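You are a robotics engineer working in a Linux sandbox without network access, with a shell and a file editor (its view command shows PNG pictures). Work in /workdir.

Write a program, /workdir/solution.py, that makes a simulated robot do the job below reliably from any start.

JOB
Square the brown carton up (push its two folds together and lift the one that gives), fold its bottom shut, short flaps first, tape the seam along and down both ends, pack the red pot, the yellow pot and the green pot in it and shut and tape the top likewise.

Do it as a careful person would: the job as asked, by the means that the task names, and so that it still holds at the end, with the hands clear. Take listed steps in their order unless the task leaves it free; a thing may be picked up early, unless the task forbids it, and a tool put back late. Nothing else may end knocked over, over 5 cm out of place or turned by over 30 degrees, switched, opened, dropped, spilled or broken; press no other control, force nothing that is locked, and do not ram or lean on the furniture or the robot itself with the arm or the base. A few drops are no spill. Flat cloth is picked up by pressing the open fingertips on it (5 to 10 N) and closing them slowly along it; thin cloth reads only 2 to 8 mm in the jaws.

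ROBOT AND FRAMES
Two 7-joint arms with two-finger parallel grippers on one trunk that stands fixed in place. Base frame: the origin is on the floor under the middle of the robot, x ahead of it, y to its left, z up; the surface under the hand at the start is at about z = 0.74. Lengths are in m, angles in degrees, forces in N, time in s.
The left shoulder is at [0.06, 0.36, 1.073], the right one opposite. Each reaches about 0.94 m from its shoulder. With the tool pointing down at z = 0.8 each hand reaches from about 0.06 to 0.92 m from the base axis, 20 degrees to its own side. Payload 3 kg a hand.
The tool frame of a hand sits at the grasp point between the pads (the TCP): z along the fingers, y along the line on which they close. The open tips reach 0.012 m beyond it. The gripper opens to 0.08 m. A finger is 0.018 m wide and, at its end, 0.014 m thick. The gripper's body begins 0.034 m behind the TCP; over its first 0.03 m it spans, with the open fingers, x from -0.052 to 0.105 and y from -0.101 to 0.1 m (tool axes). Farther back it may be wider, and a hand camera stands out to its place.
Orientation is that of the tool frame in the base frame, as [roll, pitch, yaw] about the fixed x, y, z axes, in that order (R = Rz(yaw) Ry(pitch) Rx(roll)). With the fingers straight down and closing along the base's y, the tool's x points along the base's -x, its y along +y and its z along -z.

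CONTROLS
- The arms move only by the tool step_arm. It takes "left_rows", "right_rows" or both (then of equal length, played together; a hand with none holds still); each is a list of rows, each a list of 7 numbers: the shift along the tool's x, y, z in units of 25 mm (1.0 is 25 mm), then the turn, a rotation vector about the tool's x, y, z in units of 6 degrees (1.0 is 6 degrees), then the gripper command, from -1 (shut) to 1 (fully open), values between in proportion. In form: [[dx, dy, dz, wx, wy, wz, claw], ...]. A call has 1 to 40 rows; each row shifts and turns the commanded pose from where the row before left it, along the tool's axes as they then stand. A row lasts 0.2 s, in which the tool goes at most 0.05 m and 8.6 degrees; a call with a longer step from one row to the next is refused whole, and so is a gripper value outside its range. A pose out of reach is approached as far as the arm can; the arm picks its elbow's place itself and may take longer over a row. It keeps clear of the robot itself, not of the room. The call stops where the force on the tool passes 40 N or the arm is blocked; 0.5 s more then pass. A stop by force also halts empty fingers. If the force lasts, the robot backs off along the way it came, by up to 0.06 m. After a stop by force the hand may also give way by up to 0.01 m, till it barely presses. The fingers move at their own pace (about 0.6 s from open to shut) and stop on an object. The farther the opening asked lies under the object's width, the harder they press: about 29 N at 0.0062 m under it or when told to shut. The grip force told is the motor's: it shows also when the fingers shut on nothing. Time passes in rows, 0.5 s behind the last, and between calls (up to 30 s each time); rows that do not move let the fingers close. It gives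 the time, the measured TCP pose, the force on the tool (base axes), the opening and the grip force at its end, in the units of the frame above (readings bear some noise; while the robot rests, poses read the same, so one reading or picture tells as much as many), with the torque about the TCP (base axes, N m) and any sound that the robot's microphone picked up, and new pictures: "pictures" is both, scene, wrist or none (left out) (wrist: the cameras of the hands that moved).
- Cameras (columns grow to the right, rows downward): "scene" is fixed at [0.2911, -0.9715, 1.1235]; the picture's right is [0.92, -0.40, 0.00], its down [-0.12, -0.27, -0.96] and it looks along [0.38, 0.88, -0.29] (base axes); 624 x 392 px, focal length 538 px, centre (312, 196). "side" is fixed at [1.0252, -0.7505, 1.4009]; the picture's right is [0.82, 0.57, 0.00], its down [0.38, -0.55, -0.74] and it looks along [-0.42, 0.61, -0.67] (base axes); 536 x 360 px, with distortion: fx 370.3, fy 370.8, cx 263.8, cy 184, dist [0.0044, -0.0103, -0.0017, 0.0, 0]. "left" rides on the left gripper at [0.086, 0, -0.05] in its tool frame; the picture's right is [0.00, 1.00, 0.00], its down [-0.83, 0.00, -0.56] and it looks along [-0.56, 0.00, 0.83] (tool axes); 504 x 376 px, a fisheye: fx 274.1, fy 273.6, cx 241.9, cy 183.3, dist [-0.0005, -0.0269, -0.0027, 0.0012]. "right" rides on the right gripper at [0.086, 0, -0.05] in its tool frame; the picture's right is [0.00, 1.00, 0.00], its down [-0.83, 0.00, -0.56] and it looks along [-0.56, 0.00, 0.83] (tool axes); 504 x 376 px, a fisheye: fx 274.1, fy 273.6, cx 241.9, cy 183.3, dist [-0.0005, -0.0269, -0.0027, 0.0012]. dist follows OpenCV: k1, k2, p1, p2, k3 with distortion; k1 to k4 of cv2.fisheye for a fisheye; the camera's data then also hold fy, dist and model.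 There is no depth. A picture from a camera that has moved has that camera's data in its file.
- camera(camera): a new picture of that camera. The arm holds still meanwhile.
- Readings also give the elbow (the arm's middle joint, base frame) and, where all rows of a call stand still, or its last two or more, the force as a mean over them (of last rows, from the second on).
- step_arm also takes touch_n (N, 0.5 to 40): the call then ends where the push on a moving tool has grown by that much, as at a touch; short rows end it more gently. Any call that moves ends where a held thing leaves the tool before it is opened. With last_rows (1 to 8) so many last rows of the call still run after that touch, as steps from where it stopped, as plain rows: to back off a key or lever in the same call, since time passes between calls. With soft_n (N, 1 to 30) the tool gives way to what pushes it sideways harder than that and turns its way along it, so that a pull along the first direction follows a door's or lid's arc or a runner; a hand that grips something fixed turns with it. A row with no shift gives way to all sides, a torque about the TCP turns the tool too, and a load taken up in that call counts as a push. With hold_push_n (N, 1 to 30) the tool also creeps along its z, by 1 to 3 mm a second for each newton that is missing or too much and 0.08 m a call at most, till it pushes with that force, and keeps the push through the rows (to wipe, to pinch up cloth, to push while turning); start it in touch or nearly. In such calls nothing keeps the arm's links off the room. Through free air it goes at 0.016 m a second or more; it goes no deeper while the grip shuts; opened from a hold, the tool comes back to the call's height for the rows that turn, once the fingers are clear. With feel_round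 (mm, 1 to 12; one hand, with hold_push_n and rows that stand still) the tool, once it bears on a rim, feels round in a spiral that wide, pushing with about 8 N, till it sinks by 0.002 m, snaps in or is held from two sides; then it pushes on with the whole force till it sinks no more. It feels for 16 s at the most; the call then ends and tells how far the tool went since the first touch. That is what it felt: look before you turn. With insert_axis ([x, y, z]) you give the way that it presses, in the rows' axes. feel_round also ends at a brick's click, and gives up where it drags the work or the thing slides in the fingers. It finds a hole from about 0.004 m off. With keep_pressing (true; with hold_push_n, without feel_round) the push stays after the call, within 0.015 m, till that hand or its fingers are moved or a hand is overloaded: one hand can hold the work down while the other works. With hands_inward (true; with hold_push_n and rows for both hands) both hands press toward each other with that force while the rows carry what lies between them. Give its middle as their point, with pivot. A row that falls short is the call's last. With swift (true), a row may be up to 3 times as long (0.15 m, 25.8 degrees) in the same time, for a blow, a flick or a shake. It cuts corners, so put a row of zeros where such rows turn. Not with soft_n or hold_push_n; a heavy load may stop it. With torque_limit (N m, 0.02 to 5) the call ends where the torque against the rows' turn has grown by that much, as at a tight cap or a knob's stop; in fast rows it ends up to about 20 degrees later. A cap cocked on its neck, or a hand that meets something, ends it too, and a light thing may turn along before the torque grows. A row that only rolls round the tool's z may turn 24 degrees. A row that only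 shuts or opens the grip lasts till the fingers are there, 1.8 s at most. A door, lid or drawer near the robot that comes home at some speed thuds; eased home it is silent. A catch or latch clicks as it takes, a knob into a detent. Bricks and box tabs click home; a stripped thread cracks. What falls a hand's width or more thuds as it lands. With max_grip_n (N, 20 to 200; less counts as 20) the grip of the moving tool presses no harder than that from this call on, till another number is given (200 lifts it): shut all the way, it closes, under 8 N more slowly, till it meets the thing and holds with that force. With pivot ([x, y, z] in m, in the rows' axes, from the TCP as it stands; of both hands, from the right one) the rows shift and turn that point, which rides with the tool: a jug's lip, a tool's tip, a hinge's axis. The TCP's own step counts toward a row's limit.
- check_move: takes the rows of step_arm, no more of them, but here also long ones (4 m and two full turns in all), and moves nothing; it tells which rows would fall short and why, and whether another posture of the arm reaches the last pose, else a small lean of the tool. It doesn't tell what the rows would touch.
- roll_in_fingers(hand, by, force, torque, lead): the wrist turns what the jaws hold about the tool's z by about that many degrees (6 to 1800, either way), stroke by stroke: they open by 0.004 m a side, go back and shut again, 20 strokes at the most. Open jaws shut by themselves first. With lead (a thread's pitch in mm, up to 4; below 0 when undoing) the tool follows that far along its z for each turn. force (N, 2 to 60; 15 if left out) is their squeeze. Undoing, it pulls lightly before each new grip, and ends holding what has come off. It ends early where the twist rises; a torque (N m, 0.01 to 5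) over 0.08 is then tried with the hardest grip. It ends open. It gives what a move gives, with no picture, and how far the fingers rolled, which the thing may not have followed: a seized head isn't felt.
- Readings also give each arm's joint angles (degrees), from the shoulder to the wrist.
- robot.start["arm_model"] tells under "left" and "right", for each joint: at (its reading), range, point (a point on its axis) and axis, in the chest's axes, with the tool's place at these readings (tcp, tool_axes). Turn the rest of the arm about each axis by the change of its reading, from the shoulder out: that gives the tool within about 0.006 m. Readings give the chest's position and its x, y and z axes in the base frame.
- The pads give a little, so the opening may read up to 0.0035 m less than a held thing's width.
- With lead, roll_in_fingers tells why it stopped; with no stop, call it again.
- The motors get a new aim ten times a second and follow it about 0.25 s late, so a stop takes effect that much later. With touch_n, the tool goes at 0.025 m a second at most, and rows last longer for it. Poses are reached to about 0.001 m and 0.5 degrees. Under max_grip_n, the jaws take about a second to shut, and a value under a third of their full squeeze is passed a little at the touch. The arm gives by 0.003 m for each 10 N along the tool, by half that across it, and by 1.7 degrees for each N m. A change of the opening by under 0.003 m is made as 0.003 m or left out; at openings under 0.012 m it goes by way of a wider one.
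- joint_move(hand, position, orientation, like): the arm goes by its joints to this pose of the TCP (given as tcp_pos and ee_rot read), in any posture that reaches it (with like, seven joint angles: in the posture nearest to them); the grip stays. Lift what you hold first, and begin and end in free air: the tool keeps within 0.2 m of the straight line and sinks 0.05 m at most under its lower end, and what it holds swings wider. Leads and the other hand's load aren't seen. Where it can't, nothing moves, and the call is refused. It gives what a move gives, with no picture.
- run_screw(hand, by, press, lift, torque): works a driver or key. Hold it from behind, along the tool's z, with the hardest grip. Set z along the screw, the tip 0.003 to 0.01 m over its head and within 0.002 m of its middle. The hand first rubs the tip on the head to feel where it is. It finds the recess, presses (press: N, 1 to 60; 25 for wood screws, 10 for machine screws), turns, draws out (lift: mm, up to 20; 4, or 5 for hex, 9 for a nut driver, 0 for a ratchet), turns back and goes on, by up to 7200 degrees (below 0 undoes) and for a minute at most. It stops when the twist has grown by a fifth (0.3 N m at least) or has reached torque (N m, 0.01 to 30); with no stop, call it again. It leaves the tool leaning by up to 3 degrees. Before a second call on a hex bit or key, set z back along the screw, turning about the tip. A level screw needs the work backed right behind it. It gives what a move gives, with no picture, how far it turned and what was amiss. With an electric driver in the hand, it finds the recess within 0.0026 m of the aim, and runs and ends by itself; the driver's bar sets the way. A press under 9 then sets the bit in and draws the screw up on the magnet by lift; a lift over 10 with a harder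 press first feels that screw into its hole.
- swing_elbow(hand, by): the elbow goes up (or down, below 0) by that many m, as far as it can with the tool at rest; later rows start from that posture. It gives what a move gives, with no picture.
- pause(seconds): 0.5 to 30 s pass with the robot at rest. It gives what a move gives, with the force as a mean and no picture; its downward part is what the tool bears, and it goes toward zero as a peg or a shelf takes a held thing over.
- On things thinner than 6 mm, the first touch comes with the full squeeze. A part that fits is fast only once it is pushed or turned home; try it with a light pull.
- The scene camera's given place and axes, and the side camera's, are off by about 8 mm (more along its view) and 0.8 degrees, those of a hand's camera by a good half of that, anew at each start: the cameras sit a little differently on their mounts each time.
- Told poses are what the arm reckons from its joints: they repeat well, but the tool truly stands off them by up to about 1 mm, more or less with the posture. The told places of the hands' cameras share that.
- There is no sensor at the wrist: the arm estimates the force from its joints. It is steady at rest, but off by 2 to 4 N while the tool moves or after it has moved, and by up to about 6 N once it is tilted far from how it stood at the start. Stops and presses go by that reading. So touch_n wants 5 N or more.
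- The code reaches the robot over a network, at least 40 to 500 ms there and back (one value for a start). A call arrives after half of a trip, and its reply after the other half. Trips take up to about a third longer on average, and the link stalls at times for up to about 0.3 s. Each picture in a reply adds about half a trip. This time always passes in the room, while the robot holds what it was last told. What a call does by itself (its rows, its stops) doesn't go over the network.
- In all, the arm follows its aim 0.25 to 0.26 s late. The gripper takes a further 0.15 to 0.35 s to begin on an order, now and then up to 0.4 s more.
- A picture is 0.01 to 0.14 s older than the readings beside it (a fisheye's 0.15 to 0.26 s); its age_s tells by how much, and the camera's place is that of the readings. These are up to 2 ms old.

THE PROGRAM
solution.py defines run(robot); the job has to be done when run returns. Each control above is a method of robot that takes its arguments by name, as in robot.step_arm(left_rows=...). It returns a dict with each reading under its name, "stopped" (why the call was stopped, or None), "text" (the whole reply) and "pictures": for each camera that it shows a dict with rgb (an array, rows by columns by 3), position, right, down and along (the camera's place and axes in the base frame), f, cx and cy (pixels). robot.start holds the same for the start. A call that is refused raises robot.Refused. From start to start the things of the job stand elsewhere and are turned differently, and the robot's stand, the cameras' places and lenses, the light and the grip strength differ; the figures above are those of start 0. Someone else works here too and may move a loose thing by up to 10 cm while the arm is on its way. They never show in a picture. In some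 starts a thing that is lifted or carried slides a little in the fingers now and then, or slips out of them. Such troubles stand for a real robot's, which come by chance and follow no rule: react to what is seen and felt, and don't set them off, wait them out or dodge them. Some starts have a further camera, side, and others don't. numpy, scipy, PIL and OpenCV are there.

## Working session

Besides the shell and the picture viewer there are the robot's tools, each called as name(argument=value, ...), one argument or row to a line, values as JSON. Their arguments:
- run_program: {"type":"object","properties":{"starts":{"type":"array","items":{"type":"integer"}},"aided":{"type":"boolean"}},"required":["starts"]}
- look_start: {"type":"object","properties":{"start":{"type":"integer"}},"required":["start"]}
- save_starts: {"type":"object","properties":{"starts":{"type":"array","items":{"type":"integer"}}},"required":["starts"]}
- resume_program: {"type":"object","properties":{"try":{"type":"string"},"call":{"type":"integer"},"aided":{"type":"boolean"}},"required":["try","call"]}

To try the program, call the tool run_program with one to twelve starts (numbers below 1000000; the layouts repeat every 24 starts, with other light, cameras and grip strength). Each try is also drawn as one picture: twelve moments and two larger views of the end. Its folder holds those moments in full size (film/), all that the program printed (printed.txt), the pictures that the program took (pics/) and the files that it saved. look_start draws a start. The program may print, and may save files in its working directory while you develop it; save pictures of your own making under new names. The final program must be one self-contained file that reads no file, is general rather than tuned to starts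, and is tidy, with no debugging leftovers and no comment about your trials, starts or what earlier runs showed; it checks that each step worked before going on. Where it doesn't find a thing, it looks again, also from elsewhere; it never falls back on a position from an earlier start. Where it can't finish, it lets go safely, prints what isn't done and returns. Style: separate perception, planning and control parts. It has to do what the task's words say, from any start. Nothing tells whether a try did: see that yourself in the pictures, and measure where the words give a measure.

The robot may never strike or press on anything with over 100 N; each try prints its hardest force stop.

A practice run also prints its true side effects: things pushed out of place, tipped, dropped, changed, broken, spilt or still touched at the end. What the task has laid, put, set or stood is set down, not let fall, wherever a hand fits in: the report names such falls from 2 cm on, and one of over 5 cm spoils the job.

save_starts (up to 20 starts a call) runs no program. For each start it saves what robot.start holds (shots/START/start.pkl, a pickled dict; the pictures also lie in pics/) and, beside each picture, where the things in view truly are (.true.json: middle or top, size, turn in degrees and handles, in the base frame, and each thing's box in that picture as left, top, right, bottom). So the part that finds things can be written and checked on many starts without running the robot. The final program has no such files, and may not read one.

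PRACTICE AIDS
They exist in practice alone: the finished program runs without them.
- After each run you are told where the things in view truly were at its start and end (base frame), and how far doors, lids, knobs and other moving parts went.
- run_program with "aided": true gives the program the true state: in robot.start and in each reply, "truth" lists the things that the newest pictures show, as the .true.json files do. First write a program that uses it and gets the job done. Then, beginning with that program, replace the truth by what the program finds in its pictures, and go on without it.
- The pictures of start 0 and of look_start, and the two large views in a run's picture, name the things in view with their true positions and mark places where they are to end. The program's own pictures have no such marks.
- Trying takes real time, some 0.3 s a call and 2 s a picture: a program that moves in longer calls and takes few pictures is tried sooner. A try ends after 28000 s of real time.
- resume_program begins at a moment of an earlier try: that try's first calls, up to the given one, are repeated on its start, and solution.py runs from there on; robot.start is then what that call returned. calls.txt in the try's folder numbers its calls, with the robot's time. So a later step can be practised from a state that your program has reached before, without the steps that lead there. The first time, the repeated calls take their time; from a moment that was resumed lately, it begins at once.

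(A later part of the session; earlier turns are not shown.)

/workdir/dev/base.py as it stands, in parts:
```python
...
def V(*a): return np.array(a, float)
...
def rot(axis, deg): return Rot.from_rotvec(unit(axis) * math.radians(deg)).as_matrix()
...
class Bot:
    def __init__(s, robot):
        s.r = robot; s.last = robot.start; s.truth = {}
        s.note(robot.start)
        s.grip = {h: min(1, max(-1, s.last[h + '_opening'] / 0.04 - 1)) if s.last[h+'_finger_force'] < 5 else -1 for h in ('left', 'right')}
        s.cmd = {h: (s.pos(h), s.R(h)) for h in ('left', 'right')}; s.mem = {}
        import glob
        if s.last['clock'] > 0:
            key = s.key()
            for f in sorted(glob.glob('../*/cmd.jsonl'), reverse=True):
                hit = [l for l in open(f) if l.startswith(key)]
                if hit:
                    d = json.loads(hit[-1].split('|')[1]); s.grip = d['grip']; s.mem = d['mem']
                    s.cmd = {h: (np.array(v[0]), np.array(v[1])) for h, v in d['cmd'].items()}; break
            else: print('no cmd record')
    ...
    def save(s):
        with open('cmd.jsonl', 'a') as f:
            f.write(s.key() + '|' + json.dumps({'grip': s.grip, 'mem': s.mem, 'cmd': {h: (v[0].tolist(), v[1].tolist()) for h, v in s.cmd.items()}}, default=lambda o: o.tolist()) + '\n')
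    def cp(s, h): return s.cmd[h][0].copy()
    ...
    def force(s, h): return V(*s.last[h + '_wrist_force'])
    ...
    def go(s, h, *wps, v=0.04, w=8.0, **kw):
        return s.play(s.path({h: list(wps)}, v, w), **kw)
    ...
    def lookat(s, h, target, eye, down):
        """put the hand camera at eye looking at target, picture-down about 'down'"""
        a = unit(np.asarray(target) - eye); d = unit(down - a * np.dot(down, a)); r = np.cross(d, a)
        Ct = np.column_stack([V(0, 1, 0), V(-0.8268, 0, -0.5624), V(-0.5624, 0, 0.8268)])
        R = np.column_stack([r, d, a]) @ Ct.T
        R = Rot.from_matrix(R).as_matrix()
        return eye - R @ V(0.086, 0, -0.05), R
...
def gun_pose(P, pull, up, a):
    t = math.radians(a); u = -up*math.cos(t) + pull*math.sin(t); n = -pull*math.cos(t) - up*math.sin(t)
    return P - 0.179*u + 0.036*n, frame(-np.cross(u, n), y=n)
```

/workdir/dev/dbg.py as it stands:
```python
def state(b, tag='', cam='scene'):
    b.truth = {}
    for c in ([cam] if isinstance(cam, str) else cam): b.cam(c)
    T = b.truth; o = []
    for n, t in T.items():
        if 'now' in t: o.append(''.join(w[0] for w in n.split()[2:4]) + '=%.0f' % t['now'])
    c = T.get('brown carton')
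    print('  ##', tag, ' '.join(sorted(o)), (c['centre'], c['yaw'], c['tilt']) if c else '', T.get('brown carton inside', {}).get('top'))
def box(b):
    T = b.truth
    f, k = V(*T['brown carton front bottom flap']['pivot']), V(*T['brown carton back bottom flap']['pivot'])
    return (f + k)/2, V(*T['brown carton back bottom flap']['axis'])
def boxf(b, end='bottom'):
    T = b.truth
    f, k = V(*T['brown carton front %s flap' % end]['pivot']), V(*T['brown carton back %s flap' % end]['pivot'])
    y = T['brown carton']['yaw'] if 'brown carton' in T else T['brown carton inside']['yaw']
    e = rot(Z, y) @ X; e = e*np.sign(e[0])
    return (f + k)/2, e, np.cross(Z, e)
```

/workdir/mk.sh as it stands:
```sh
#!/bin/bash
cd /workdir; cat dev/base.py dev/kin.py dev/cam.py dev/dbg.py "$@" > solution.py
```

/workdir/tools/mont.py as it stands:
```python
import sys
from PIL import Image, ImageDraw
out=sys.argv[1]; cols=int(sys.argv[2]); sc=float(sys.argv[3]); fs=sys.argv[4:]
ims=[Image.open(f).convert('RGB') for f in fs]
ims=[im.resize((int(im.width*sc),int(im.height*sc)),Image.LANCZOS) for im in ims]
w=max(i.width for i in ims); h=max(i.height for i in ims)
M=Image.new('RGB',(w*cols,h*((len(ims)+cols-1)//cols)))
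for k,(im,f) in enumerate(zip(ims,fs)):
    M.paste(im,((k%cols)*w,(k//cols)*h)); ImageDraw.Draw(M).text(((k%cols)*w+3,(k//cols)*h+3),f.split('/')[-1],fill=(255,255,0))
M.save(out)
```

resume_program(
  try="024_start6",
  call=66,
  aided=true,
)

```text
start 6: the program ran to its end; ended at 168 s after 27 calls; force stops 0; side effects: mail carton back bottom is still touched; mail carton front bottom is still touched; mail gun is still touched; picture: runs/028_start6/film.png
truly, at the start (base frame, m): brown carton middle [0.62, -0.145, 0.742], turned -90.0 degrees; red pot middle [0.74, 0.18, 0.76], turned 10.0 degrees; brown carton inside top [0.575, -0.145, 0.818], turned -90.0 degrees; yellow pot middle [0.798, 0.011, 0.76], turned -132.0 degrees; green pot middle [0.5, 0.101, 0.76], turned 128.0 degrees; brown carton back wall middle [0.62, -0.295, 0.751], turned to 178.0 degrees (shut 90.0, open 0.0); brown carton back top flap middle [0.709, -0.295, 0.751], turned to 0.0 degrees (shut 90.0, open 0.0); brown carton right wall middle [0.62, -0.33, 0.744], turned to 2.0 degrees (shut 90.0, open 0.0); brown carton back bottom flap middle [0.531, -0.295, 0.751], turned to 0.0 degrees (shut 90.0, open 0.0); brown carton right top flap middle [0.705, -0.33, 0.744], turned to -0.0 degrees (shut 90.0, open 0.0); brown carton right bottom flap middle [0.535, -0.33, 0.744], turned to -0.0 degrees (shut 90.0, open 0.0); brown carton left wall middle [0.62, -0.11, 0.748], turned to 2.0 degrees (shut 90.0, open 0.0); brown carton front top flap middle [0.709, -0.145, 0.742], turned to 0.0 degrees (shut 90.0, open 0.0); brown carton front bottom flap middle [0.531, -0.145, 0.742], turned to 0.0 degrees (shut 90.0, open 0.0); brown carton left top flap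 middle [0.705, -0.11, 0.748], turned to 0.0 degrees (shut 90.0, open 0.0); brown carton left bottom flap middle [0.535, -0.11, 0.748], turned to 0.0 degrees (shut 90.0, open 0.0)
truly, at the end (base frame, m): brown carton middle [0.657, -0.058, 0.866], turned 157.0 degrees; red pot middle [0.74, 0.18, 0.76], turned 10.0 degrees; brown carton inside top [0.628, -0.129, 0.911], turned 157.0 degrees; green pot middle [0.5, 0.3, 0.76], turned 128.0 degrees; brown carton right bottom flap middle [0.561, -0.101, 0.911], turned to 93.2 degrees (shut 90.0, open 0.0); red tape gun middle [0.816, -0.208, 1.01], turned -145.0 degrees; brown carton right wall middle [0.525, -0.087, 0.866], turned to 90.5 degrees (shut 90.0, open 0.0); brown carton front bottom flap middle [0.643, -0.094, 0.919], turned to 87.0 degrees (shut 90.0, open 0.0); brown carton back bottom flap middle [0.614, -0.166, 0.919], turned to 86.8 degrees (shut 90.0, open 0.0); brown carton back wall middle [0.6, -0.201, 0.866], turned to 89.5 degrees (shut 90.0, open 0.0); brown carton left bottom flap middle [0.696, -0.158, 0.91], turned to 94.4 degrees (shut 90.0, open 0.0); brown carton right top flap middle [0.525, -0.087, 0.781], turned to -0.0 degrees (shut 90.0, open 0.0); brown carton back top flap middle [0.6, -0.2, 0.778], turned to 1.2 degrees (shut 90.0, open 0.0); brown carton left wall middle [0.732, -0.173, 0.866], turned to 90.5 degrees (shut 90.0, open 0.0); brown carton left top flap middle [0.732, -0.173, 0.782], turned to 0.0 degrees (shut 90.0, open 0.0); leaflet middle [0.994, -0.23, 0.873], turned -90.0 degrees
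truly, parts that move: brown carton back wall turns from 90 (shut) to 0 (open) degrees: 178 at the start, 87.6 to 178 on the way, 89.5 at the end; brown carton back top flap turns from 90 (shut) to 0 (open) degrees: 0 at the start, 0 to 1.2 on the way, 1.2 at the end; brown carton right wall turns from 90 (shut) to 0 (open) degrees: 2 at the start, 2 to 92.4 on the way, 90.5 at the end; brown carton back bottom flap turns from 90 (shut) to 0 (open) degrees: 0 at the start, -1.4 to 87.6 on the way, 86.8 at the end; brown carton right top flap turns from 90 (shut) to 0 (open) degrees: -0 at the start, -0 to -0 on the way, -0 at the end; brown carton right bottom flap turns from 90 (shut) to 0 (open) degrees: -0 at the start, -0 to 93.3 on the way, 93.2 at the end; brown carton left wall turns from 90 (shut) to 0 (open) degrees: 2 at the start, 2 to 92.4 on the way, 90.5 at the end; brown carton front top flap turns from 90 (shut) to 0 (open) degrees: 0 at the start, 0 to 1.1 on the way, 1.1 at the end
.   60.8 -85.4]
t=136.4 r at [ 0.6069 -0.2109  1.0336] err [-0.1584  0.4179  0.1159] 0.1deg F [1.5 0.2 1. ] open 0.05 q [ 32.3  -0.4 -22.  130.4  48.3  39.7 -92.1]
  ## released F [-0.8 -0.1 -0.4] [1.5 0.2 1. ] bb=44 bt=1 bw=89 fb=44 ft=1 lb=94 lt=0 lw=91 rb=93 rt=-0 rw=91 ([0.657, -0.059, 0.866], 157.0, 90) [0.628, -0.129, 0.911]
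t=141.1 r at [ 0.602  -0.5798  0.8194] err [0.79   0.1703 0.4   ] 0.3deg F [-0.4 -0.7  1.2] open 0.06 q [  9.4  33.7 -30.8 118.3  28.9  35.3 -51.4]
t=145.2 l at [ 0.5553 -0.0973  0.976 ] err [ 0.4404  1.4415 -1.    ] 0.2deg F [ 0.4 -1.1  1.4] open 0.07 q [ 22.   29.3  24.5  94.6 -13.5  59.2  27.7]
t=147.4 l at [ 0.5558 -0.0975  0.9538] err [0.9404 1.2415 1.8   ] 0.2deg F [-1.9 -0.6  6.9] open 0.07 q [ 22.4  30.9  23.9  95.5 -14.3  56.7  28.1]
  ## 0.035 F [-1.9 -0.6  6.9] [0.9 0.6 0.8] bb=62 bt=1 bw=90 fb=60 ft=1 lb=94 lt=0 lw=90 rb=93 rt=-0 rw=90 ([0.657, -0.058, 0.866], 157.0, 90) [0.628, -0.129, 0.911]
t=149.6 l at [ 0.5564 -0.0983  0.9371] err [1.5404 0.4415 5.1   ] 0.2deg F [-2.2 -0.7 13. ] open 0.0696 q [ 22.7  32.2  23.4  96.1 -14.9  54.7  28.4]
  ## 0.015 F [-2.2 -0.7 13. ] [0.9 0.5 0.7] bb=81 bt=1 bw=90 fb=81 ft=1 lb=94 lt=0 lw=90 rb=93 rt=-0 rw=90 ([0.657, -0.058, 0.866], 157.0, 90) [0.628, -0.129, 0.911]
t=151.3 l at [ 0.556  -0.0987  0.9335] err [1.1404 0.0415 5.5   ] 0.1deg F [-1.8 -0.6 13.8] open 0.0696 q [ 22.8  32.5  23.3  96.2 -15.   54.3  28.6]
  ## 0.011 F [-1.8 -0.6 13.8] [1.1 0.5 0.8] bb=85 bt=1 bw=90 fb=85 ft=1 lb=94 lt=0 lw=90 rb=93 rt=-0 rw=90 ([0.657, -0.058, 0.866], 157.0, 90) [0.628, -0.129, 0.911]
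t=153.0 r at [ 0.6011 -0.58    0.7704] err [-0.11   -0.0297  1.4   ] 0.4deg F [0.6 0.6 1. ] open 0.06 q [  5.7  39.6 -26.2 116.5  32.6  30.9 -53.9]
t=155.3 r at [ 0.6016 -0.58    0.7706] err [ 0.39   -0.0297  1.6   ] 0.4deg F [-1.2  1.5  3.4] open 0.022 q [  5.7  39.7 -26.3 116.1  32.3  31.6 -53.7]
t=157.8 r at [ 0.6017 -0.5793  1.0202] err [0.49   0.6703 1.2   ] 0.8deg F [ 0.3  1.2 -3.1] open 0.022 q [ 17.8  12.3 -41.7 114.1   9.   57.5 -38.3]
t=164.3 r at [ 0.7604 -0.2945  1.1018] err [-0.2408  0.2265  0.8   ] 0.3deg F [ 0.4  1.1 -4.2] open 0.022 q [  5.9  26.4 -18.9 102.4 104.   85.9  52.7]
t=166.5 r at [ 0.7996 -0.2022  1.0517] err [-0.1139  0.476   0.7   ] 0.2deg F [ 1.   1.2 -2.8] open 0.022 q [ 11.9  35.5 -15.9  94.7 110.7  78.7  50.8]
  ## ready F [-1.8 -1.1 12.3] [ 1.   1.2 -2.8] bb=87 bt=1 bw=90 fb=87 ft=1 lb=94 lt=0 lw=90 rb=93 rt=-0 rw=90 ([0.657, -0.058, 0.866], 157.0, 90) [0.628, -0.129, 0.911]
```

```bash
cd /workdir; head -14 runs/028_start6/printed.txt | cut -c1-200; tail -1 runs/028_start6/calls.txt; cat > dev/e17.py <<'E'
def run(robot):
    b = Bot(robot); b.grip['right'] = -1
    def rep(tag, c='scene'):
        state(b, '%s F %s %s' % (tag, b.force('left'), b.force('right')), c)
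        print([(n, t) for n, t in b.truth.items() if 'tape' in n and 'gun' not in n], b.last.get('sound'), b.last['text'][:200] if 0 else '')
    M = V(0.6285, -0.1295, 0.9185); E_ = rot(Z, -22.7) @ X; L_ = np.cross(Z, E_)
    def gp(e, h, a): return gun_pose(M + e*E_ + h*Z, -E_, Z, a)
    W = 0.1135 + 0.012
    b.go('right', gp(W + 0.005, -0.055, 0), v=0.01, hold=1)
    r = b.go('right', gp(W - 0.006, -0.055, 0), v=0.003, hold=3); print(r['text'])
    rep('wall', ['scene', 'side'])
    b.go('right', gp(W - 0.006, -0.005, 0), v=0.005, hold=1)
    rep('up', ['scene', 'side', 'left'])
    b.go('right', gp(W - 0.008, 0.004, 0), gp(W - 0.014, 0.007, -5), gp(0.1, 0.006, -10), v=0.003, hold=1)
    rep('over', ['scene', 'side', 'left'])
    r = b.go('right', gp(0.05, 0.006, -10), v=0.005, hold=1); print(r['text'])
    rep('top', ['scene', 'side', 'left'])
E
./mk.sh dev/e17.py
```

```text
  ## start F [ 0.5  0.7 -0.3] [ 0.6 -0.3  0.8] bb=-1 bt=0 bw=88 fb=-1 ft=1 lb=95 lt=0 lw=92 rb=93 rt=-0 rw=92 ([0.658, -0.059, 0.866], 157.0, 90) [0.627, -0.129, 0.911]
[ -1.9  18.8  46.4 107.3  -2.2  56.  -73.3] [ 30.2  27.2 -22.3  89.9  22.5  59.3 -63. ]
t=125.5 l at [ 0.6628 -0.0275  1.0318] err [-0.5983 -0.0966  0.1324] 0.2deg F [-0.2  1.6  1.2] open 0.05 q [ -9.7  40.8  46.9  84.3   7.1  61.9 -87.6]
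t=125.5 r at [ 0.5972 -0.2342  1.0306] err [-0.4017 -0.6034 -1.0676] 0.2deg F [ 1.8 -0.5  2. ] open 0.05 q [ 33.5  -2.3 -25.5 132.8  47.9  40.2 -94.3]
   STOP: stopped in row 2 (left hand): the arm was blocked (forearm on something outside); the commanded [('left', array([ 0.6622, -0.0284,  1.0252]), array([-10.2,  41.7,  47.8,  84.7,   6. ,  61. , 
t=126.5 l at [ 0.6622 -0.0284  1.0252] err [-1.1983 -0.9966 48.5324] 0.1deg F [0.1 0.5 0.1] open 0.05 q [-10.2  41.7  47.8  84.7   6.   61.  -87.4]
t=126.5 r at [ 0.597  -0.2343  1.0239] err [-0.6017 -0.7034 47.2324] 0.2deg F [2.9 0.8 0.8] open 0.05 q [ 33.3  -1.6 -25.3 133.   49.1  39.8 -95.5]
t=129.7 l at [ 0.6502 -0.0611  0.9705] err [3.4863 5.6099 0.451 ] 0.4deg F [2.4 6.6 2.7] open 0.05 q [ -6.1  45.7  46.   86.7   4.5  54.  -86.5]
t=129.7 r at [ 0.614  -0.1964  0.9718] err [-0.2863 -2.1099  1.751 ] 0.2deg F [-1.6 -6.5  1.6] open 0.05 q [  34.5    8.1  -22.1  129.4   59.9   36.1 -101.9]
t=131.6 l at [ 0.6369 -0.0916  0.9597] err [3.1559 5.6643 0.4718] 0.5deg F [2.  7.8 4.3] open 0.05 q [ -2.6  47.   45.4  86.2   3.7  51.6 -84.3]
t=131.6 r at [ 0.6269 -0.1665  0.9605] err [-0.3559 -2.7643  1.2718] 0.2deg F [-0.4 -6.7  4.4] open 0.05 q [  35.4   12.3  -20.1  125.8   61.7   34.9 -100.5]
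t=133.4 l at [ 0.6331 -0.1002  0.9351] err [1.4466 1.9896 1.608 ] 0.2deg F [1.5 0.4 7.6] open 0.05 q [ -1.4  49.2  44.7  86.5   3.2  49.1 -84.8]
t=133.4 r at [ 0.6301 -0.1587  0.936 ] err [0.7534 0.1104 2.508 ] 0.1deg F [ 2.2 -1.1  6.6] open 0.05 q [  34.7   15.8  -18.5  124.5   66.3   33.8 -104.2]
  ## shut F [1.5 0.4 7.6] [ 2.2 -1.1  6.6] bb=88 bt=1 bw=89 fb=88 ft=1 lb=94 lt=0 lw=91 rb=93 rt=-0 rw=91 ([0.658, -0.059, 0.866], 157.0, 90) [0.628, -0.129, 0.911]
93 167.3 s camera
```

resume_program(
  try="028_start6",
  call=93,
  aided=true,
)

```text
start 6: the program ran to its end; ended at 186 s after 16 calls; force stops 0; side effects: mail carton back bottom is still touched; mail carton front bottom is still touched; mail gun is still touched; picture: runs/029_start6/film.png
truly, at the start (base frame, m): brown carton middle [0.62, -0.145, 0.742], turned -90.0 degrees; red pot middle [0.74, 0.18, 0.76], turned 10.0 degrees; brown carton inside top [0.575, -0.145, 0.818], turned -90.0 degrees; yellow pot middle [0.798, 0.011, 0.76], turned -132.0 degrees; green pot middle [0.5, 0.101, 0.76], turned 128.0 degrees; brown carton back wall middle [0.62, -0.295, 0.751], turned to 178.0 degrees (shut 90.0, open 0.0); brown carton back top flap middle [0.709, -0.295, 0.751], turned to 0.0 degrees (shut 90.0, open 0.0); brown carton right wall middle [0.62, -0.33, 0.744], turned to 2.0 degrees (shut 90.0, open 0.0); brown carton back bottom flap middle [0.531, -0.295, 0.751], turned to 0.0 degrees (shut 90.0, open 0.0); brown carton right top flap middle [0.705, -0.33, 0.744], turned to -0.0 degrees (shut 90.0, open 0.0); brown carton right bottom flap middle [0.535, -0.33, 0.744], turned to -0.0 degrees (shut 90.0, open 0.0); brown carton left wall middle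 [0.62, -0.11, 0.748], turned to 2.0 degrees (shut 90.0, open 0.0); brown carton front top flap middle [0.709, -0.145, 0.742], turned to 0.0 degrees (shut 90.0, open 0.0); brown carton front bottom flap middle [0.531, -0.145, 0.742], turned to 0.0 degrees (shut 90.0, open 0.0); brown carton left top flap middle [0.705, -0.11, 0.748], turned to 0.0 degrees (shut 90.0, open 0.0); brown carton left bottom flap middle [0.535, -0.11, 0.748], turned to 0.0 degrees (shut 90.0, open 0.0)
truly, at the end (base frame, m): brown carton middle [0.655, -0.057, 0.866], turned 157.0 degrees; red pot middle [0.74, 0.18, 0.76], turned 10.0 degrees; brown carton inside top [0.626, -0.128, 0.911], turned 157.0 degrees; green pot middle [0.5, 0.3, 0.76], turned 128.0 degrees; brown carton right bottom flap middle [0.558, -0.1, 0.911], turned to 93.1 degrees (shut 90.0, open 0.0); red tape gun middle [0.713, -0.163, 1.079], turned -22.0 degrees; brown carton right wall middle [0.522, -0.085, 0.866], turned to 89.8 degrees (shut 90.0, open 0.0); brown carton front bottom flap middle [0.641, -0.092, 0.917], turned to 90.5 degrees (shut 90.0, open 0.0); brown carton back bottom flap middle [0.611, -0.164, 0.917], turned to 90.5 degrees (shut 90.0, open 0.0); brown carton back wall middle [0.596, -0.199, 0.866], turned to 90.2 degrees (shut 90.0, open 0.0); brown carton left bottom flap middle [0.694, -0.156, 0.91], turned to 94.4 degrees (shut 90.0, open 0.0); brown carton right top flap middle [0.522, -0.085, 0.781], turned to -0.0 degrees (shut 90.0, open 0.0); brown carton back top flap middle [0.596, -0.198, 0.778], turned to 0.9 degrees (shut 90.0, open 0.0); brown carton left wall middle [0.729, -0.171, 0.866], turned to 89.8 degrees (shut 90.0, open 0.0); brown carton left top flap middle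 [0.729, -0.171, 0.781], turned to 0.0 degrees (shut 90.0, open 0.0); leaflet middle [0.994, -0.23, 0.873], turned -90.0 degrees
truly, parts that move: brown carton back wall turns from 90 (shut) to 0 (open) degrees: 178 at the start, 87.6 to 178 on the way, 90.2 at the end; brown carton back top flap turns from 90 (shut) to 0 (open) degrees: 0 at the start, 0 to 1.2 on the way, 0.9 at the end; brown carton right wall turns from 90 (shut) to 0 (open) degrees: 2 at the start, 2 to 92.4 on the way, 89.8 at the end; brown carton back bottom flap turns from 90 (shut) to 0 (open) degrees: 0 at the start, -1.4 to 90.5 on the way, 90.5 at the end; brown carton right top flap turns from 90 (shut) to 0 (open) degrees: -0 at the start, -0 to -0 on the way, -0 at the end; brown carton right bottom flap turns from 90 (shut) to 0 (open) degrees: -0 at the start, -0 to 93.3 on the way, 93.1 at the end; brown carton left wall turns from 90 (shut) to 0 (open) degrees: 2 at the start, 2 to 92.4 on the way, 89.8 at the end; brown carton front top flap turns from 90 (shut) to 0 (open) degrees: 0 at the start, 0 to 1.1 on the way, 1.1 at the end
eft_elbow: [0.2631, 0.239, 1.298]
right_tcp_pos: [0.7729, -0.1889, 1.043]
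right_ee_rot: [75.0, -89.1, 172.2]
right_wrist_force: [3.3, 0.2, -4.3]
right_mean force: [3.2, 0.31, -4.45]
right_wrist_torque: [-0.33, -0.26, -0.13]
right_opening: 0.022
right_finger_force: 43.5
right_joint angles: [12.8, 32.1, -14.9, 101.2, 111.5, 78.5, 46.1]
right_elbow: [0.2942, -0.329, 1.298]
right joints allow a turn about the tool's z of: [70.0, -260.0]
chest position: [0.0001, -0.0002, 1.0729]
chest axes: [[1.0, 0.0, 0.0], [0.0, 1.0, 0.0], [0.0, 0.0, 1.0]]
stops so far: 1
  ## wall F [-1.7 -1.2 12.3] [ 3.3  0.2 -4.3] bb=87 bt=1 bw=90 fb=87 ft=1 lb=94 lw=90 rb=93 rt=-0 rw=90 ([0.657, -0.058, 0.866], 157.0, 90) [0.628, -0.129, 0.911]
[] None 
t=174.8 r at [ 0.7728 -0.1895  1.0925] err [0.8453 0.0084 0.    ] 0.9deg F [ 2.3  0.6 -3.8] open 0.022 q [ 13.   27.5 -14.9 101.2 109.5  76.6  50.3]
  ## up F [-1.9 -0.9 12.3] [ 2.3  0.6 -3.8] bb=87 bt=1 bw=90 fb=87 ft=1 lb=94 lw=90 rb=93 rt=-0 rw=90 ([0.657, -0.058, 0.866], 157.0, 90) [0.628, -0.129, 0.911]
[] None 
t=181.0 r at [ 0.7267 -0.1706  1.1099] err [ 1.9146 -0.823   2.8681] 2.2deg F [ 8.2 -0.6  0.6] open 0.0224 q [ 15.3  18.6 -14.2 111.3 109.5  73.8  36.6]
  ## over F [-3.3 -0.3 12.5] [ 8.2 -0.6  0.6] bb=87 bt=1 bw=90 fb=87 ft=1 lb=94 lw=90 rb=93 rt=-0 rw=90 ([0.657, -0.058, 0.866], 157.0, 90) [0.627, -0.129, 0.911]
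[] None 
t=184.8 r at [ 0.6798 -0.1509  1.1119] err [ 1.1416 -0.4183  4.8681] 1.7deg F [ 4.6 -0.3  3.1] open 0.0268 q [ 17.   11.4 -12.6 120.6 110.8  71.4  33.8]
clock: 184.8
left_tcp_pos: [0.5546, -0.0982, 0.93]
left_ee_rot: [180.0, -0.2, 156.9]
left_wrist_force: [-4.0, 0.4, 9.5]
left_wrist_torque: [0.26, -0.02, 0.22]
left_opening: 0.0696
left_finger_force: 0.2
left_joint angles: [22.9, 32.7, 23.2, 96.4, -15.1, 54.2, 28.7]
left_elbow: [0.2629, 0.2389, 1.298]
right_tcp_pos: [0.6798, -0.1509, 1.1119]
right_ee_rot: [89.8, -78.3, 157.2]
right_wrist_force: [4.6, -0.3, 3.1]
right_wrist_torque: [-0.74, -0.83, -0.19]
right_opening: 0.0268
right_finger_force: 43.1
right_joint angles: [17.0, 11.4, -12.6, 120.6, 110.8, 71.4, 33.8]
right_elbow: [0.1999, -0.3361, 1.367]
right joints allow a turn about the tool's z of: [80.0, -240.0]
chest position: [-0.0001, -0.0002, 1.0729]
chest axes: [[1.0, 0.0, 0.0002], [0.0, 1.0, 0.0], [-0.0002, 0.0, 1.0]]
stops so far: 1
  ## top F [-4.   0.4  9.5] [ 4.6 -0.3  3.1] bb=90 bt=1 bw=90 fb=90 ft=1 lb=94 lw=90 rb=93 rt=-0 rw=90 ([0.655, -0.057, 0.866], 157.0, 90) [0.626, -0.128, 0.911]
[] None
```

```bash
cd /workdir; ls runs/029_start6/pics/*.png; head -5 runs/029_start6/printed.txt | cut -c1-200; python3 tools/mont.py v/a.png 3 1 $(ls runs/029_start6/pics/*.png | tail -9)
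```

```text
runs/029_start6/pics/123_left.png
runs/029_start6/pics/126_scene.png
runs/029_start6/pics/127_side.png
runs/029_start6/pics/129_scene.png
runs/029_start6/pics/130_side.png
runs/029_start6/pics/131_left.png
runs/029_start6/pics/133_scene.png
runs/029_start6/pics/134_side.png
runs/029_start6/pics/135_left.png
runs/029_start6/pics/137_scene.png
runs/029_start6/pics/138_side.png
runs/029_start6/pics/139_left.png
no cmd record
t=169.1 r at [ 0.7817 -0.1934  1.0427] err [-0.4026  0.3534  0.2   ] 0.3deg F [ 1.7  0.5 -2.8] open 0.022 q [ 12.5  33.5 -15.2  99.1 111.3  78.7  47.6]
t=171.2 r at [ 0.7729 -0.1889  1.043 ] err [0.9453 0.6084 0.5   ] 0.9deg F [ 3.3  0.2 -4.3] open 0.022 q [ 12.8  32.1 -14.9 101.2 111.5  78.5  46.1]
clock: 171.2
left_tcp_pos: [0.5561, -0.0988, 0.9324]
```

View /workdir/v/a.png

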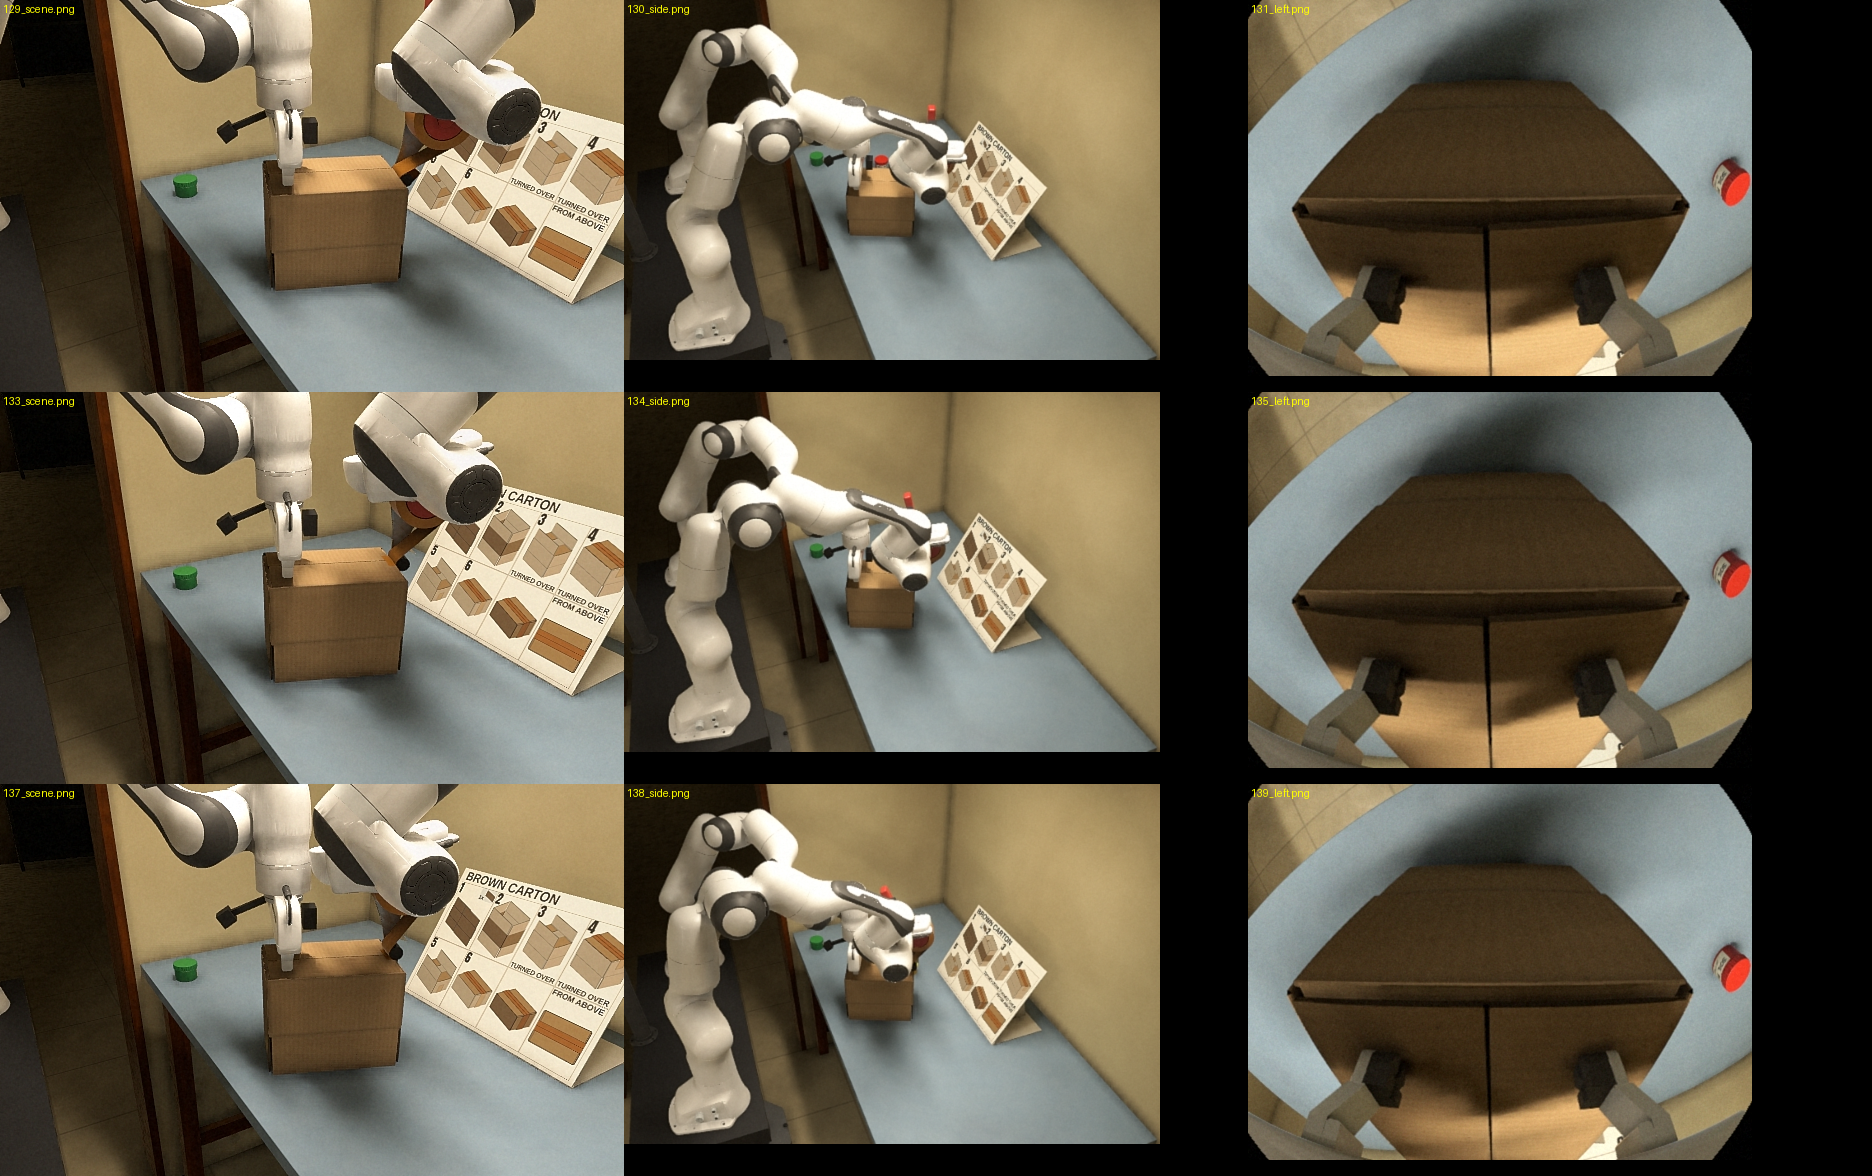

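```bash
cd /workdir; python3 -c "
from PIL import Image
M=Image.new('RGB',(1600,1280))
for k,n in enumerate((126,129,133,137)):
    M.paste(Image.open('runs/029_start6/pics/%d_scene.png'%n).crop((300,90,500,250)).resize((800,640),Image.LANCZOS),((k%2)*800,(k//2)*640))
M.save('v/a.png')"
```

```text
(no output)
```

View /workdir/v/a.png

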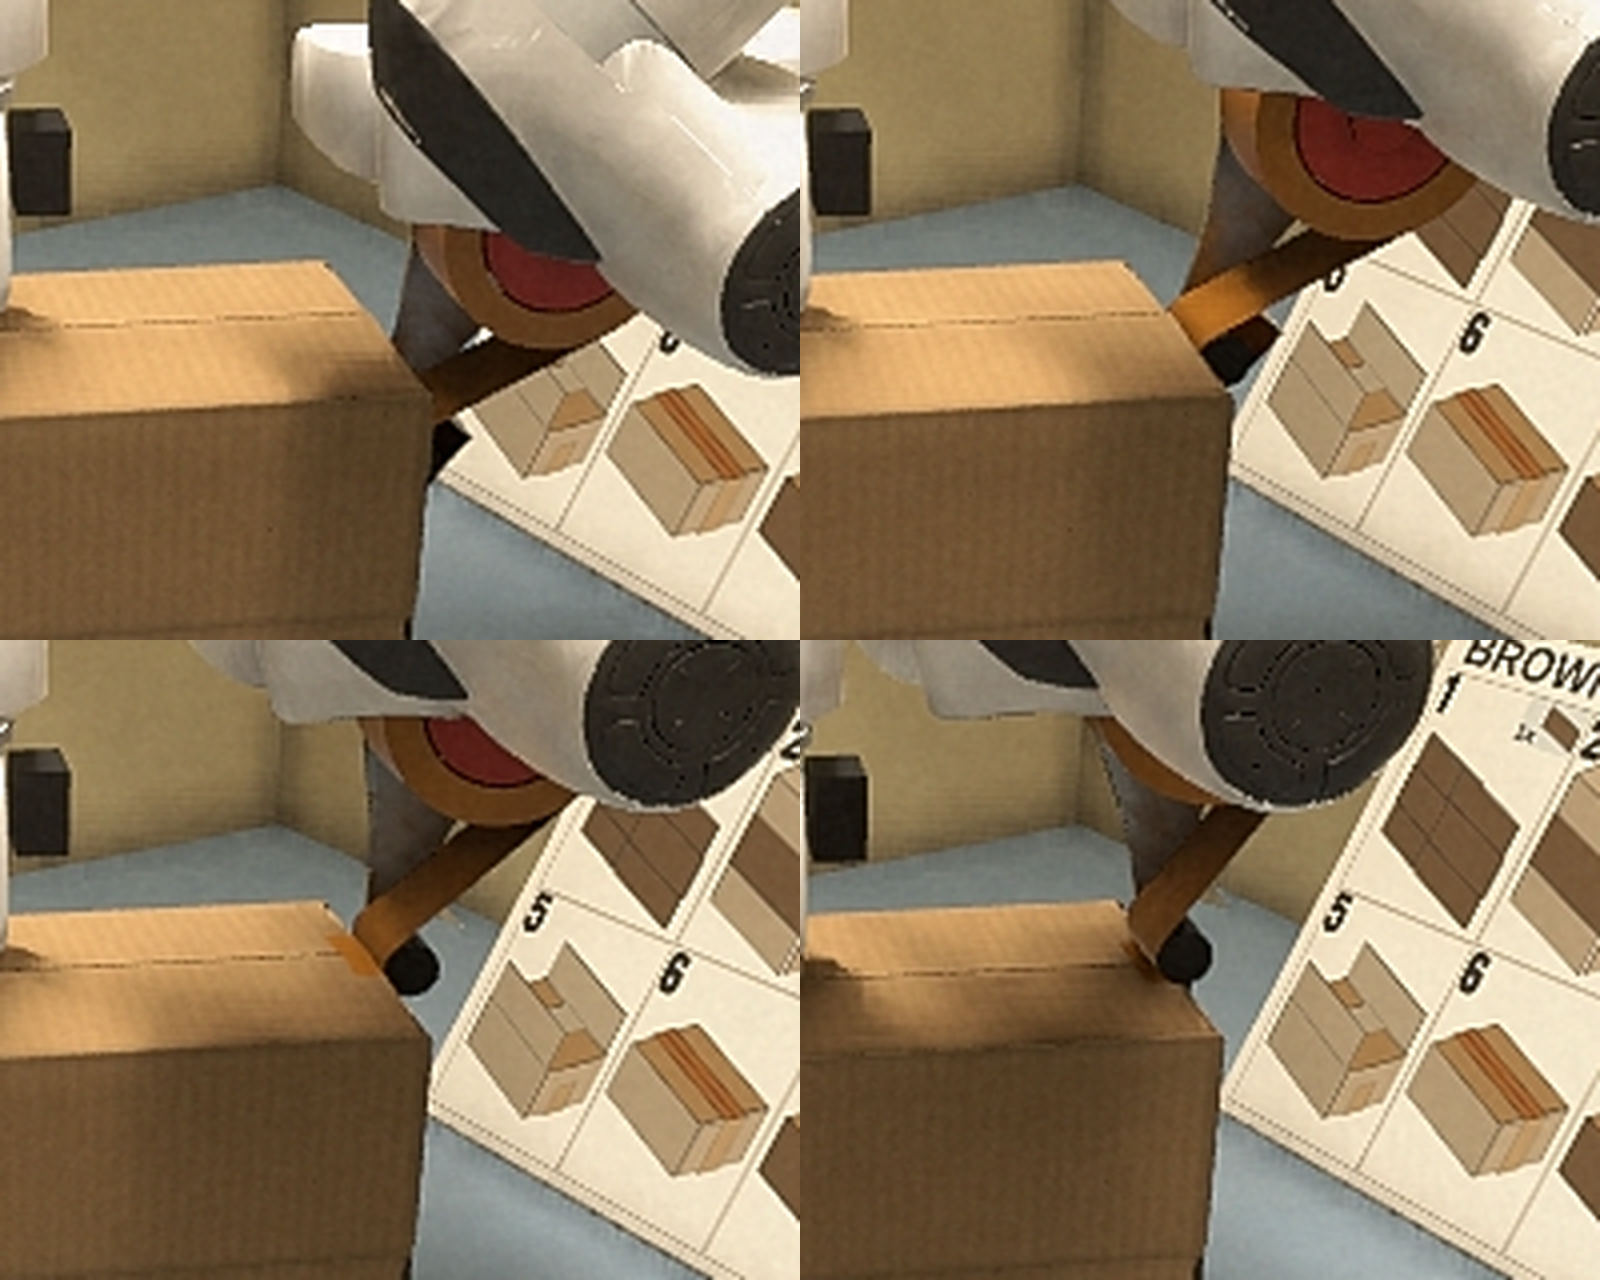

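```bash
cd /workdir
sed -i "s#glob.glob('../\*/cmd.jsonl')#glob.glob('/workdir/runs/*/cmd.jsonl')#" dev/base.py
cat > dev/e17.py <<'E'
def run(robot):
    b = Bot(robot); b.grip['right'] = -1; b.quiet = True
    def rep(tag, c='scene'):
        state(b, '%s F %s %s T %s open %s' % (tag, b.force('left'), b.force('right'), b.last['right_wrist_torque'], b.last['right_opening']), c)
    M = V(0.6285, -0.1295, 0.9185); E_ = rot(Z, -22.7) @ X; L_ = np.cross(Z, E_)
    def gp(e, h, a): return gun_pose(M + e*E_ + h*Z, -E_, Z, a)
    W = 0.1135 + 0.012
    b.go('right', gp(W + 0.005, -0.055, 0), v=0.01, hold=1)
    b.go('right', gp(W - 0.007, -0.055, 0), v=0.003, hold=2)
    b.go('right', gp(W - 0.007, -0.002, 0), v=0.005, hold=1)
    rep('up')
    b.go('right', gp(W - 0.008, 0.008, 0), gp(W - 0.011, 0.014, 0), gp(0.108, 0.015, -5), gp(0.104, 0.006, -10), v=0.003, hold=1)
    rep('over')
    b.go('right', gp(0.07, 0.006, -10), v=0.005, hold=1)
    rep('top')
    b.go('left', (b.cp('left') + 0.04*Z, None), (b.cp('left') + 0.06*Z + 0.2*L_, None), v=0.02)
    rep('left off')
    b.go('left', b.lookat('left', M + 0.05*E_, M + 0.2*L_ + 0.15*Z + 0.05*E_, Z), v=0.03)
    rep('left look', ['scene', 'left'])
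    b.go('right', gp(0.0, 0.006, -10), v=0.005, hold=1)
    rep('mid', ['scene', 'left'])
    b.go('right', gp(-0.09, 0.006, -10), v=0.005, hold=1)
    rep('end', ['scene', 'left'])
E
./mk.sh dev/e17.py
```

```text
(no output)
```

resume_program(
  try="028_start6",
  call=93,
  aided=true,
)

```text
start 6: the program ran to its end; ended at 200 s after 19 calls; force stops 0; side effects: mail gun is still touched; picture: runs/030_start6/film.png
truly, at the start (base frame, m): brown carton middle [0.62, -0.145, 0.742], turned -90.0 degrees; red pot middle [0.74, 0.18, 0.76], turned 10.0 degrees; brown carton inside top [0.575, -0.145, 0.818], turned -90.0 degrees; yellow pot middle [0.798, 0.011, 0.76], turned -132.0 degrees; green pot middle [0.5, 0.101, 0.76], turned 128.0 degrees; brown carton back wall middle [0.62, -0.295, 0.751], turned to 178.0 degrees (shut 90.0, open 0.0); brown carton back top flap middle [0.709, -0.295, 0.751], turned to 0.0 degrees (shut 90.0, open 0.0); brown carton right wall middle [0.62, -0.33, 0.744], turned to 2.0 degrees (shut 90.0, open 0.0); brown carton back bottom flap middle [0.531, -0.295, 0.751], turned to 0.0 degrees (shut 90.0, open 0.0); brown carton right top flap middle [0.705, -0.33, 0.744], turned to -0.0 degrees (shut 90.0, open 0.0); brown carton right bottom flap middle [0.535, -0.33, 0.744], turned to -0.0 degrees (shut 90.0, open 0.0); brown carton left wall middle [0.62, -0.11, 0.748], turned to 2.0 degrees (shut 90.0, open 0.0); brown carton front top flap middle [0.709, -0.145, 0.742], turned to 0.0 degrees (shut 90.0, open 0.0); brown carton front bottom flap middle [0.531, -0.145, 0.742], turned to 0.0 degrees (shut 90.0, open 0.0); brown carton left top flap middle [0.705, -0.11, 0.748], turned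 to 0.0 degrees (shut 90.0, open 0.0); brown carton left bottom flap middle [0.535, -0.11, 0.748], turned to 0.0 degrees (shut 90.0, open 0.0)
truly, at the end (base frame, m): brown carton middle [0.551, 0.079, 0.866], turned 134.0 degrees; red pot middle [0.74, 0.18, 0.76], turned 10.0 degrees; brown carton inside top [0.496, 0.026, 0.911], turned 134.0 degrees; yellow pot middle [0.798, 0.011, 0.76], turned -132.0 degrees; green pot middle [0.5, 0.3, 0.76], turned 128.0 degrees; red tape gun middle [0.573, -0.104, 1.066], turned -22.0 degrees; brown carton left bottom flap middle [0.546, -0.024, 0.91], turned to 94.3 degrees (shut 90.0, open 0.0); brown carton back bottom flap middle [0.458, -0.001, 0.94], turned to 52.7 degrees (shut 90.0, open 0.0); brown carton front bottom flap middle [0.529, 0.058, 0.94], turned to 52.6 degrees (shut 90.0, open 0.0); brown carton left wall middle [0.571, -0.052, 0.866], turned to 87.4 degrees (shut 90.0, open 0.0); brown carton back wall middle [0.436, -0.022, 0.866], turned to 92.6 degrees (shut 90.0, open 0.0); brown carton right bottom flap middle [0.442, 0.081, 0.911], turned to 93.1 degrees (shut 90.0, open 0.0); brown carton left top flap middle [0.571, -0.052, 0.782], turned to 0.0 degrees (shut 90.0, open 0.0); brown carton front top flap middle [0.551, 0.079, 0.778], turned to 1.2 degrees (shut 90.0, open 0.0); brown carton back top flap middle [0.436, -0.022, 0.778], turned to 0.5 degrees (shut 90.0, open 0.0); leaflet middle [0.994, -0.23, 0.873], turned -90.0 degrees
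truly, parts that move: brown carton back wall turns from 90 (shut) to 0 (open) degrees: 178 at the start, 89.5 to 178 on the way, 92.6 at the end; brown carton back top flap turns from 90 (shut) to 0 (open) degrees: 0 at the start, 0 to 1.2 on the way, 0.5 at the end; brown carton right wall turns from 90 (shut) to 0 (open) degrees: 2 at the start, 2 to 90.5 on the way, 87.4 at the end; brown carton back bottom flap turns from 90 (shut) to 0 (open) degrees: 0 at the start, 0 to 90.5 on the way, 52.7 at the end; brown carton right top flap turns from 90 (shut) to 0 (open) degrees: -0 at the start, -0 to -0 on the way, -0 at the end; brown carton right bottom flap turns from 90 (shut) to 0 (open) degrees: -0 at the start, -0 to 93.2 on the way, 93.1 at the end; brown carton left wall turns from 90 (shut) to 0 (open) degrees: 2 at the start, 2 to 90.5 on the way, 87.4 at the end; brown carton front top flap turns from 90 (shut) to 0 (open) degrees: 0 at the start, 0 to 1.2 on the way, 1.2 at the end
no cmd record
  ## up F [-2.2 -0.5 12.5] [ 3.5  0.4 -4. ] T [-0.73, -0.5, -0.22] open 0.022 bb=87 bt=1 bw=90 fb=87 lb=94 lt=0 lw=90 rb=93 rt=-0 rw=90 ([0.657, -0.058, 0.867], 157.0, 90) [0.628, -0.129, 0.911]
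  ## over F [-2.8 -1.3  8.2] [ 6.7 -0.6  5.3] T [-0.73, -0.93, -0.21] open 0.022 bb=90 bt=1 bw=90 fb=90 lb=94 lt=0 lw=90 rb=93 rt=-0 rw=90 ([0.657, -0.058, 0.866], 157.0, 90) [0.627, -0.128, 0.911]
  ## top F [-4.  -0.5  8.4] [ 6.3 -2.   1.1] T [-0.87, -1.29, -0.31] open 0.0248 bb=90 bt=1 bw=90 fb=90 lb=94 lt=0 lw=90 rb=93 rt=-0 rw=90 ([0.656, -0.057, 0.866], 157.0, 90) [0.627, -0.128, 0.911]
  ## left off F [ 0.  -0.4  1. ] [ 1.4  0.1 -4.2] T [-0.22, 0.23, -0.14] open 0.022 bb=53 bt=0 bw=93 fb=53 lb=94 lt=0 lw=87 rb=93 rt=-0 rw=87 ([0.644, 0.015, 0.866], 150.0, 90) [0.606, -0.052, 0.911]
  ## left look F [-1.2  1.3  0.3] [ 0.5  1.9 -3.4] T [-0.26, 0.23, -0.21] open 0.022 bb=53 bt=0 bw=93 fb=53 ft=1 lb=94 lt=0 lw=87 rb=93 rt=-0 rw=87 ([0.644, 0.015, 0.866], 150.0, 90) [0.606, -0.052, 0.911]
  ## mid F [-0.3  0.6  0.9] [ 1.6  1.2 -4.2] T [-0.22, 0.1, -0.17] open 0.022 bb=53 bt=0 bw=93 fb=53 ft=1 lb=94 lt=0 lw=87 rb=93 rw=87 ([0.604, 0.041, 0.866], 144.0, 90) [0.559, -0.022, 0.911]
  ## end F [-0.5  0.8  0.8] [ 1.7  1.4 -3.2] T [-0.42, 0.14, -0.21] open 0.022 bb=53 bt=0 bw=93 fb=53 ft=1 lb=94 lt=0 lw=87 rb=93 ([0.551, 0.079, 0.866], 134.0, 90) [0.496, 0.026, 0.911]
```

```bash
cd /workdir; python3 tools/mont.py v/a.png 3 1 $(ls runs/030_start6/pics/*.png | tail -9)
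```

```text
(no output)
```

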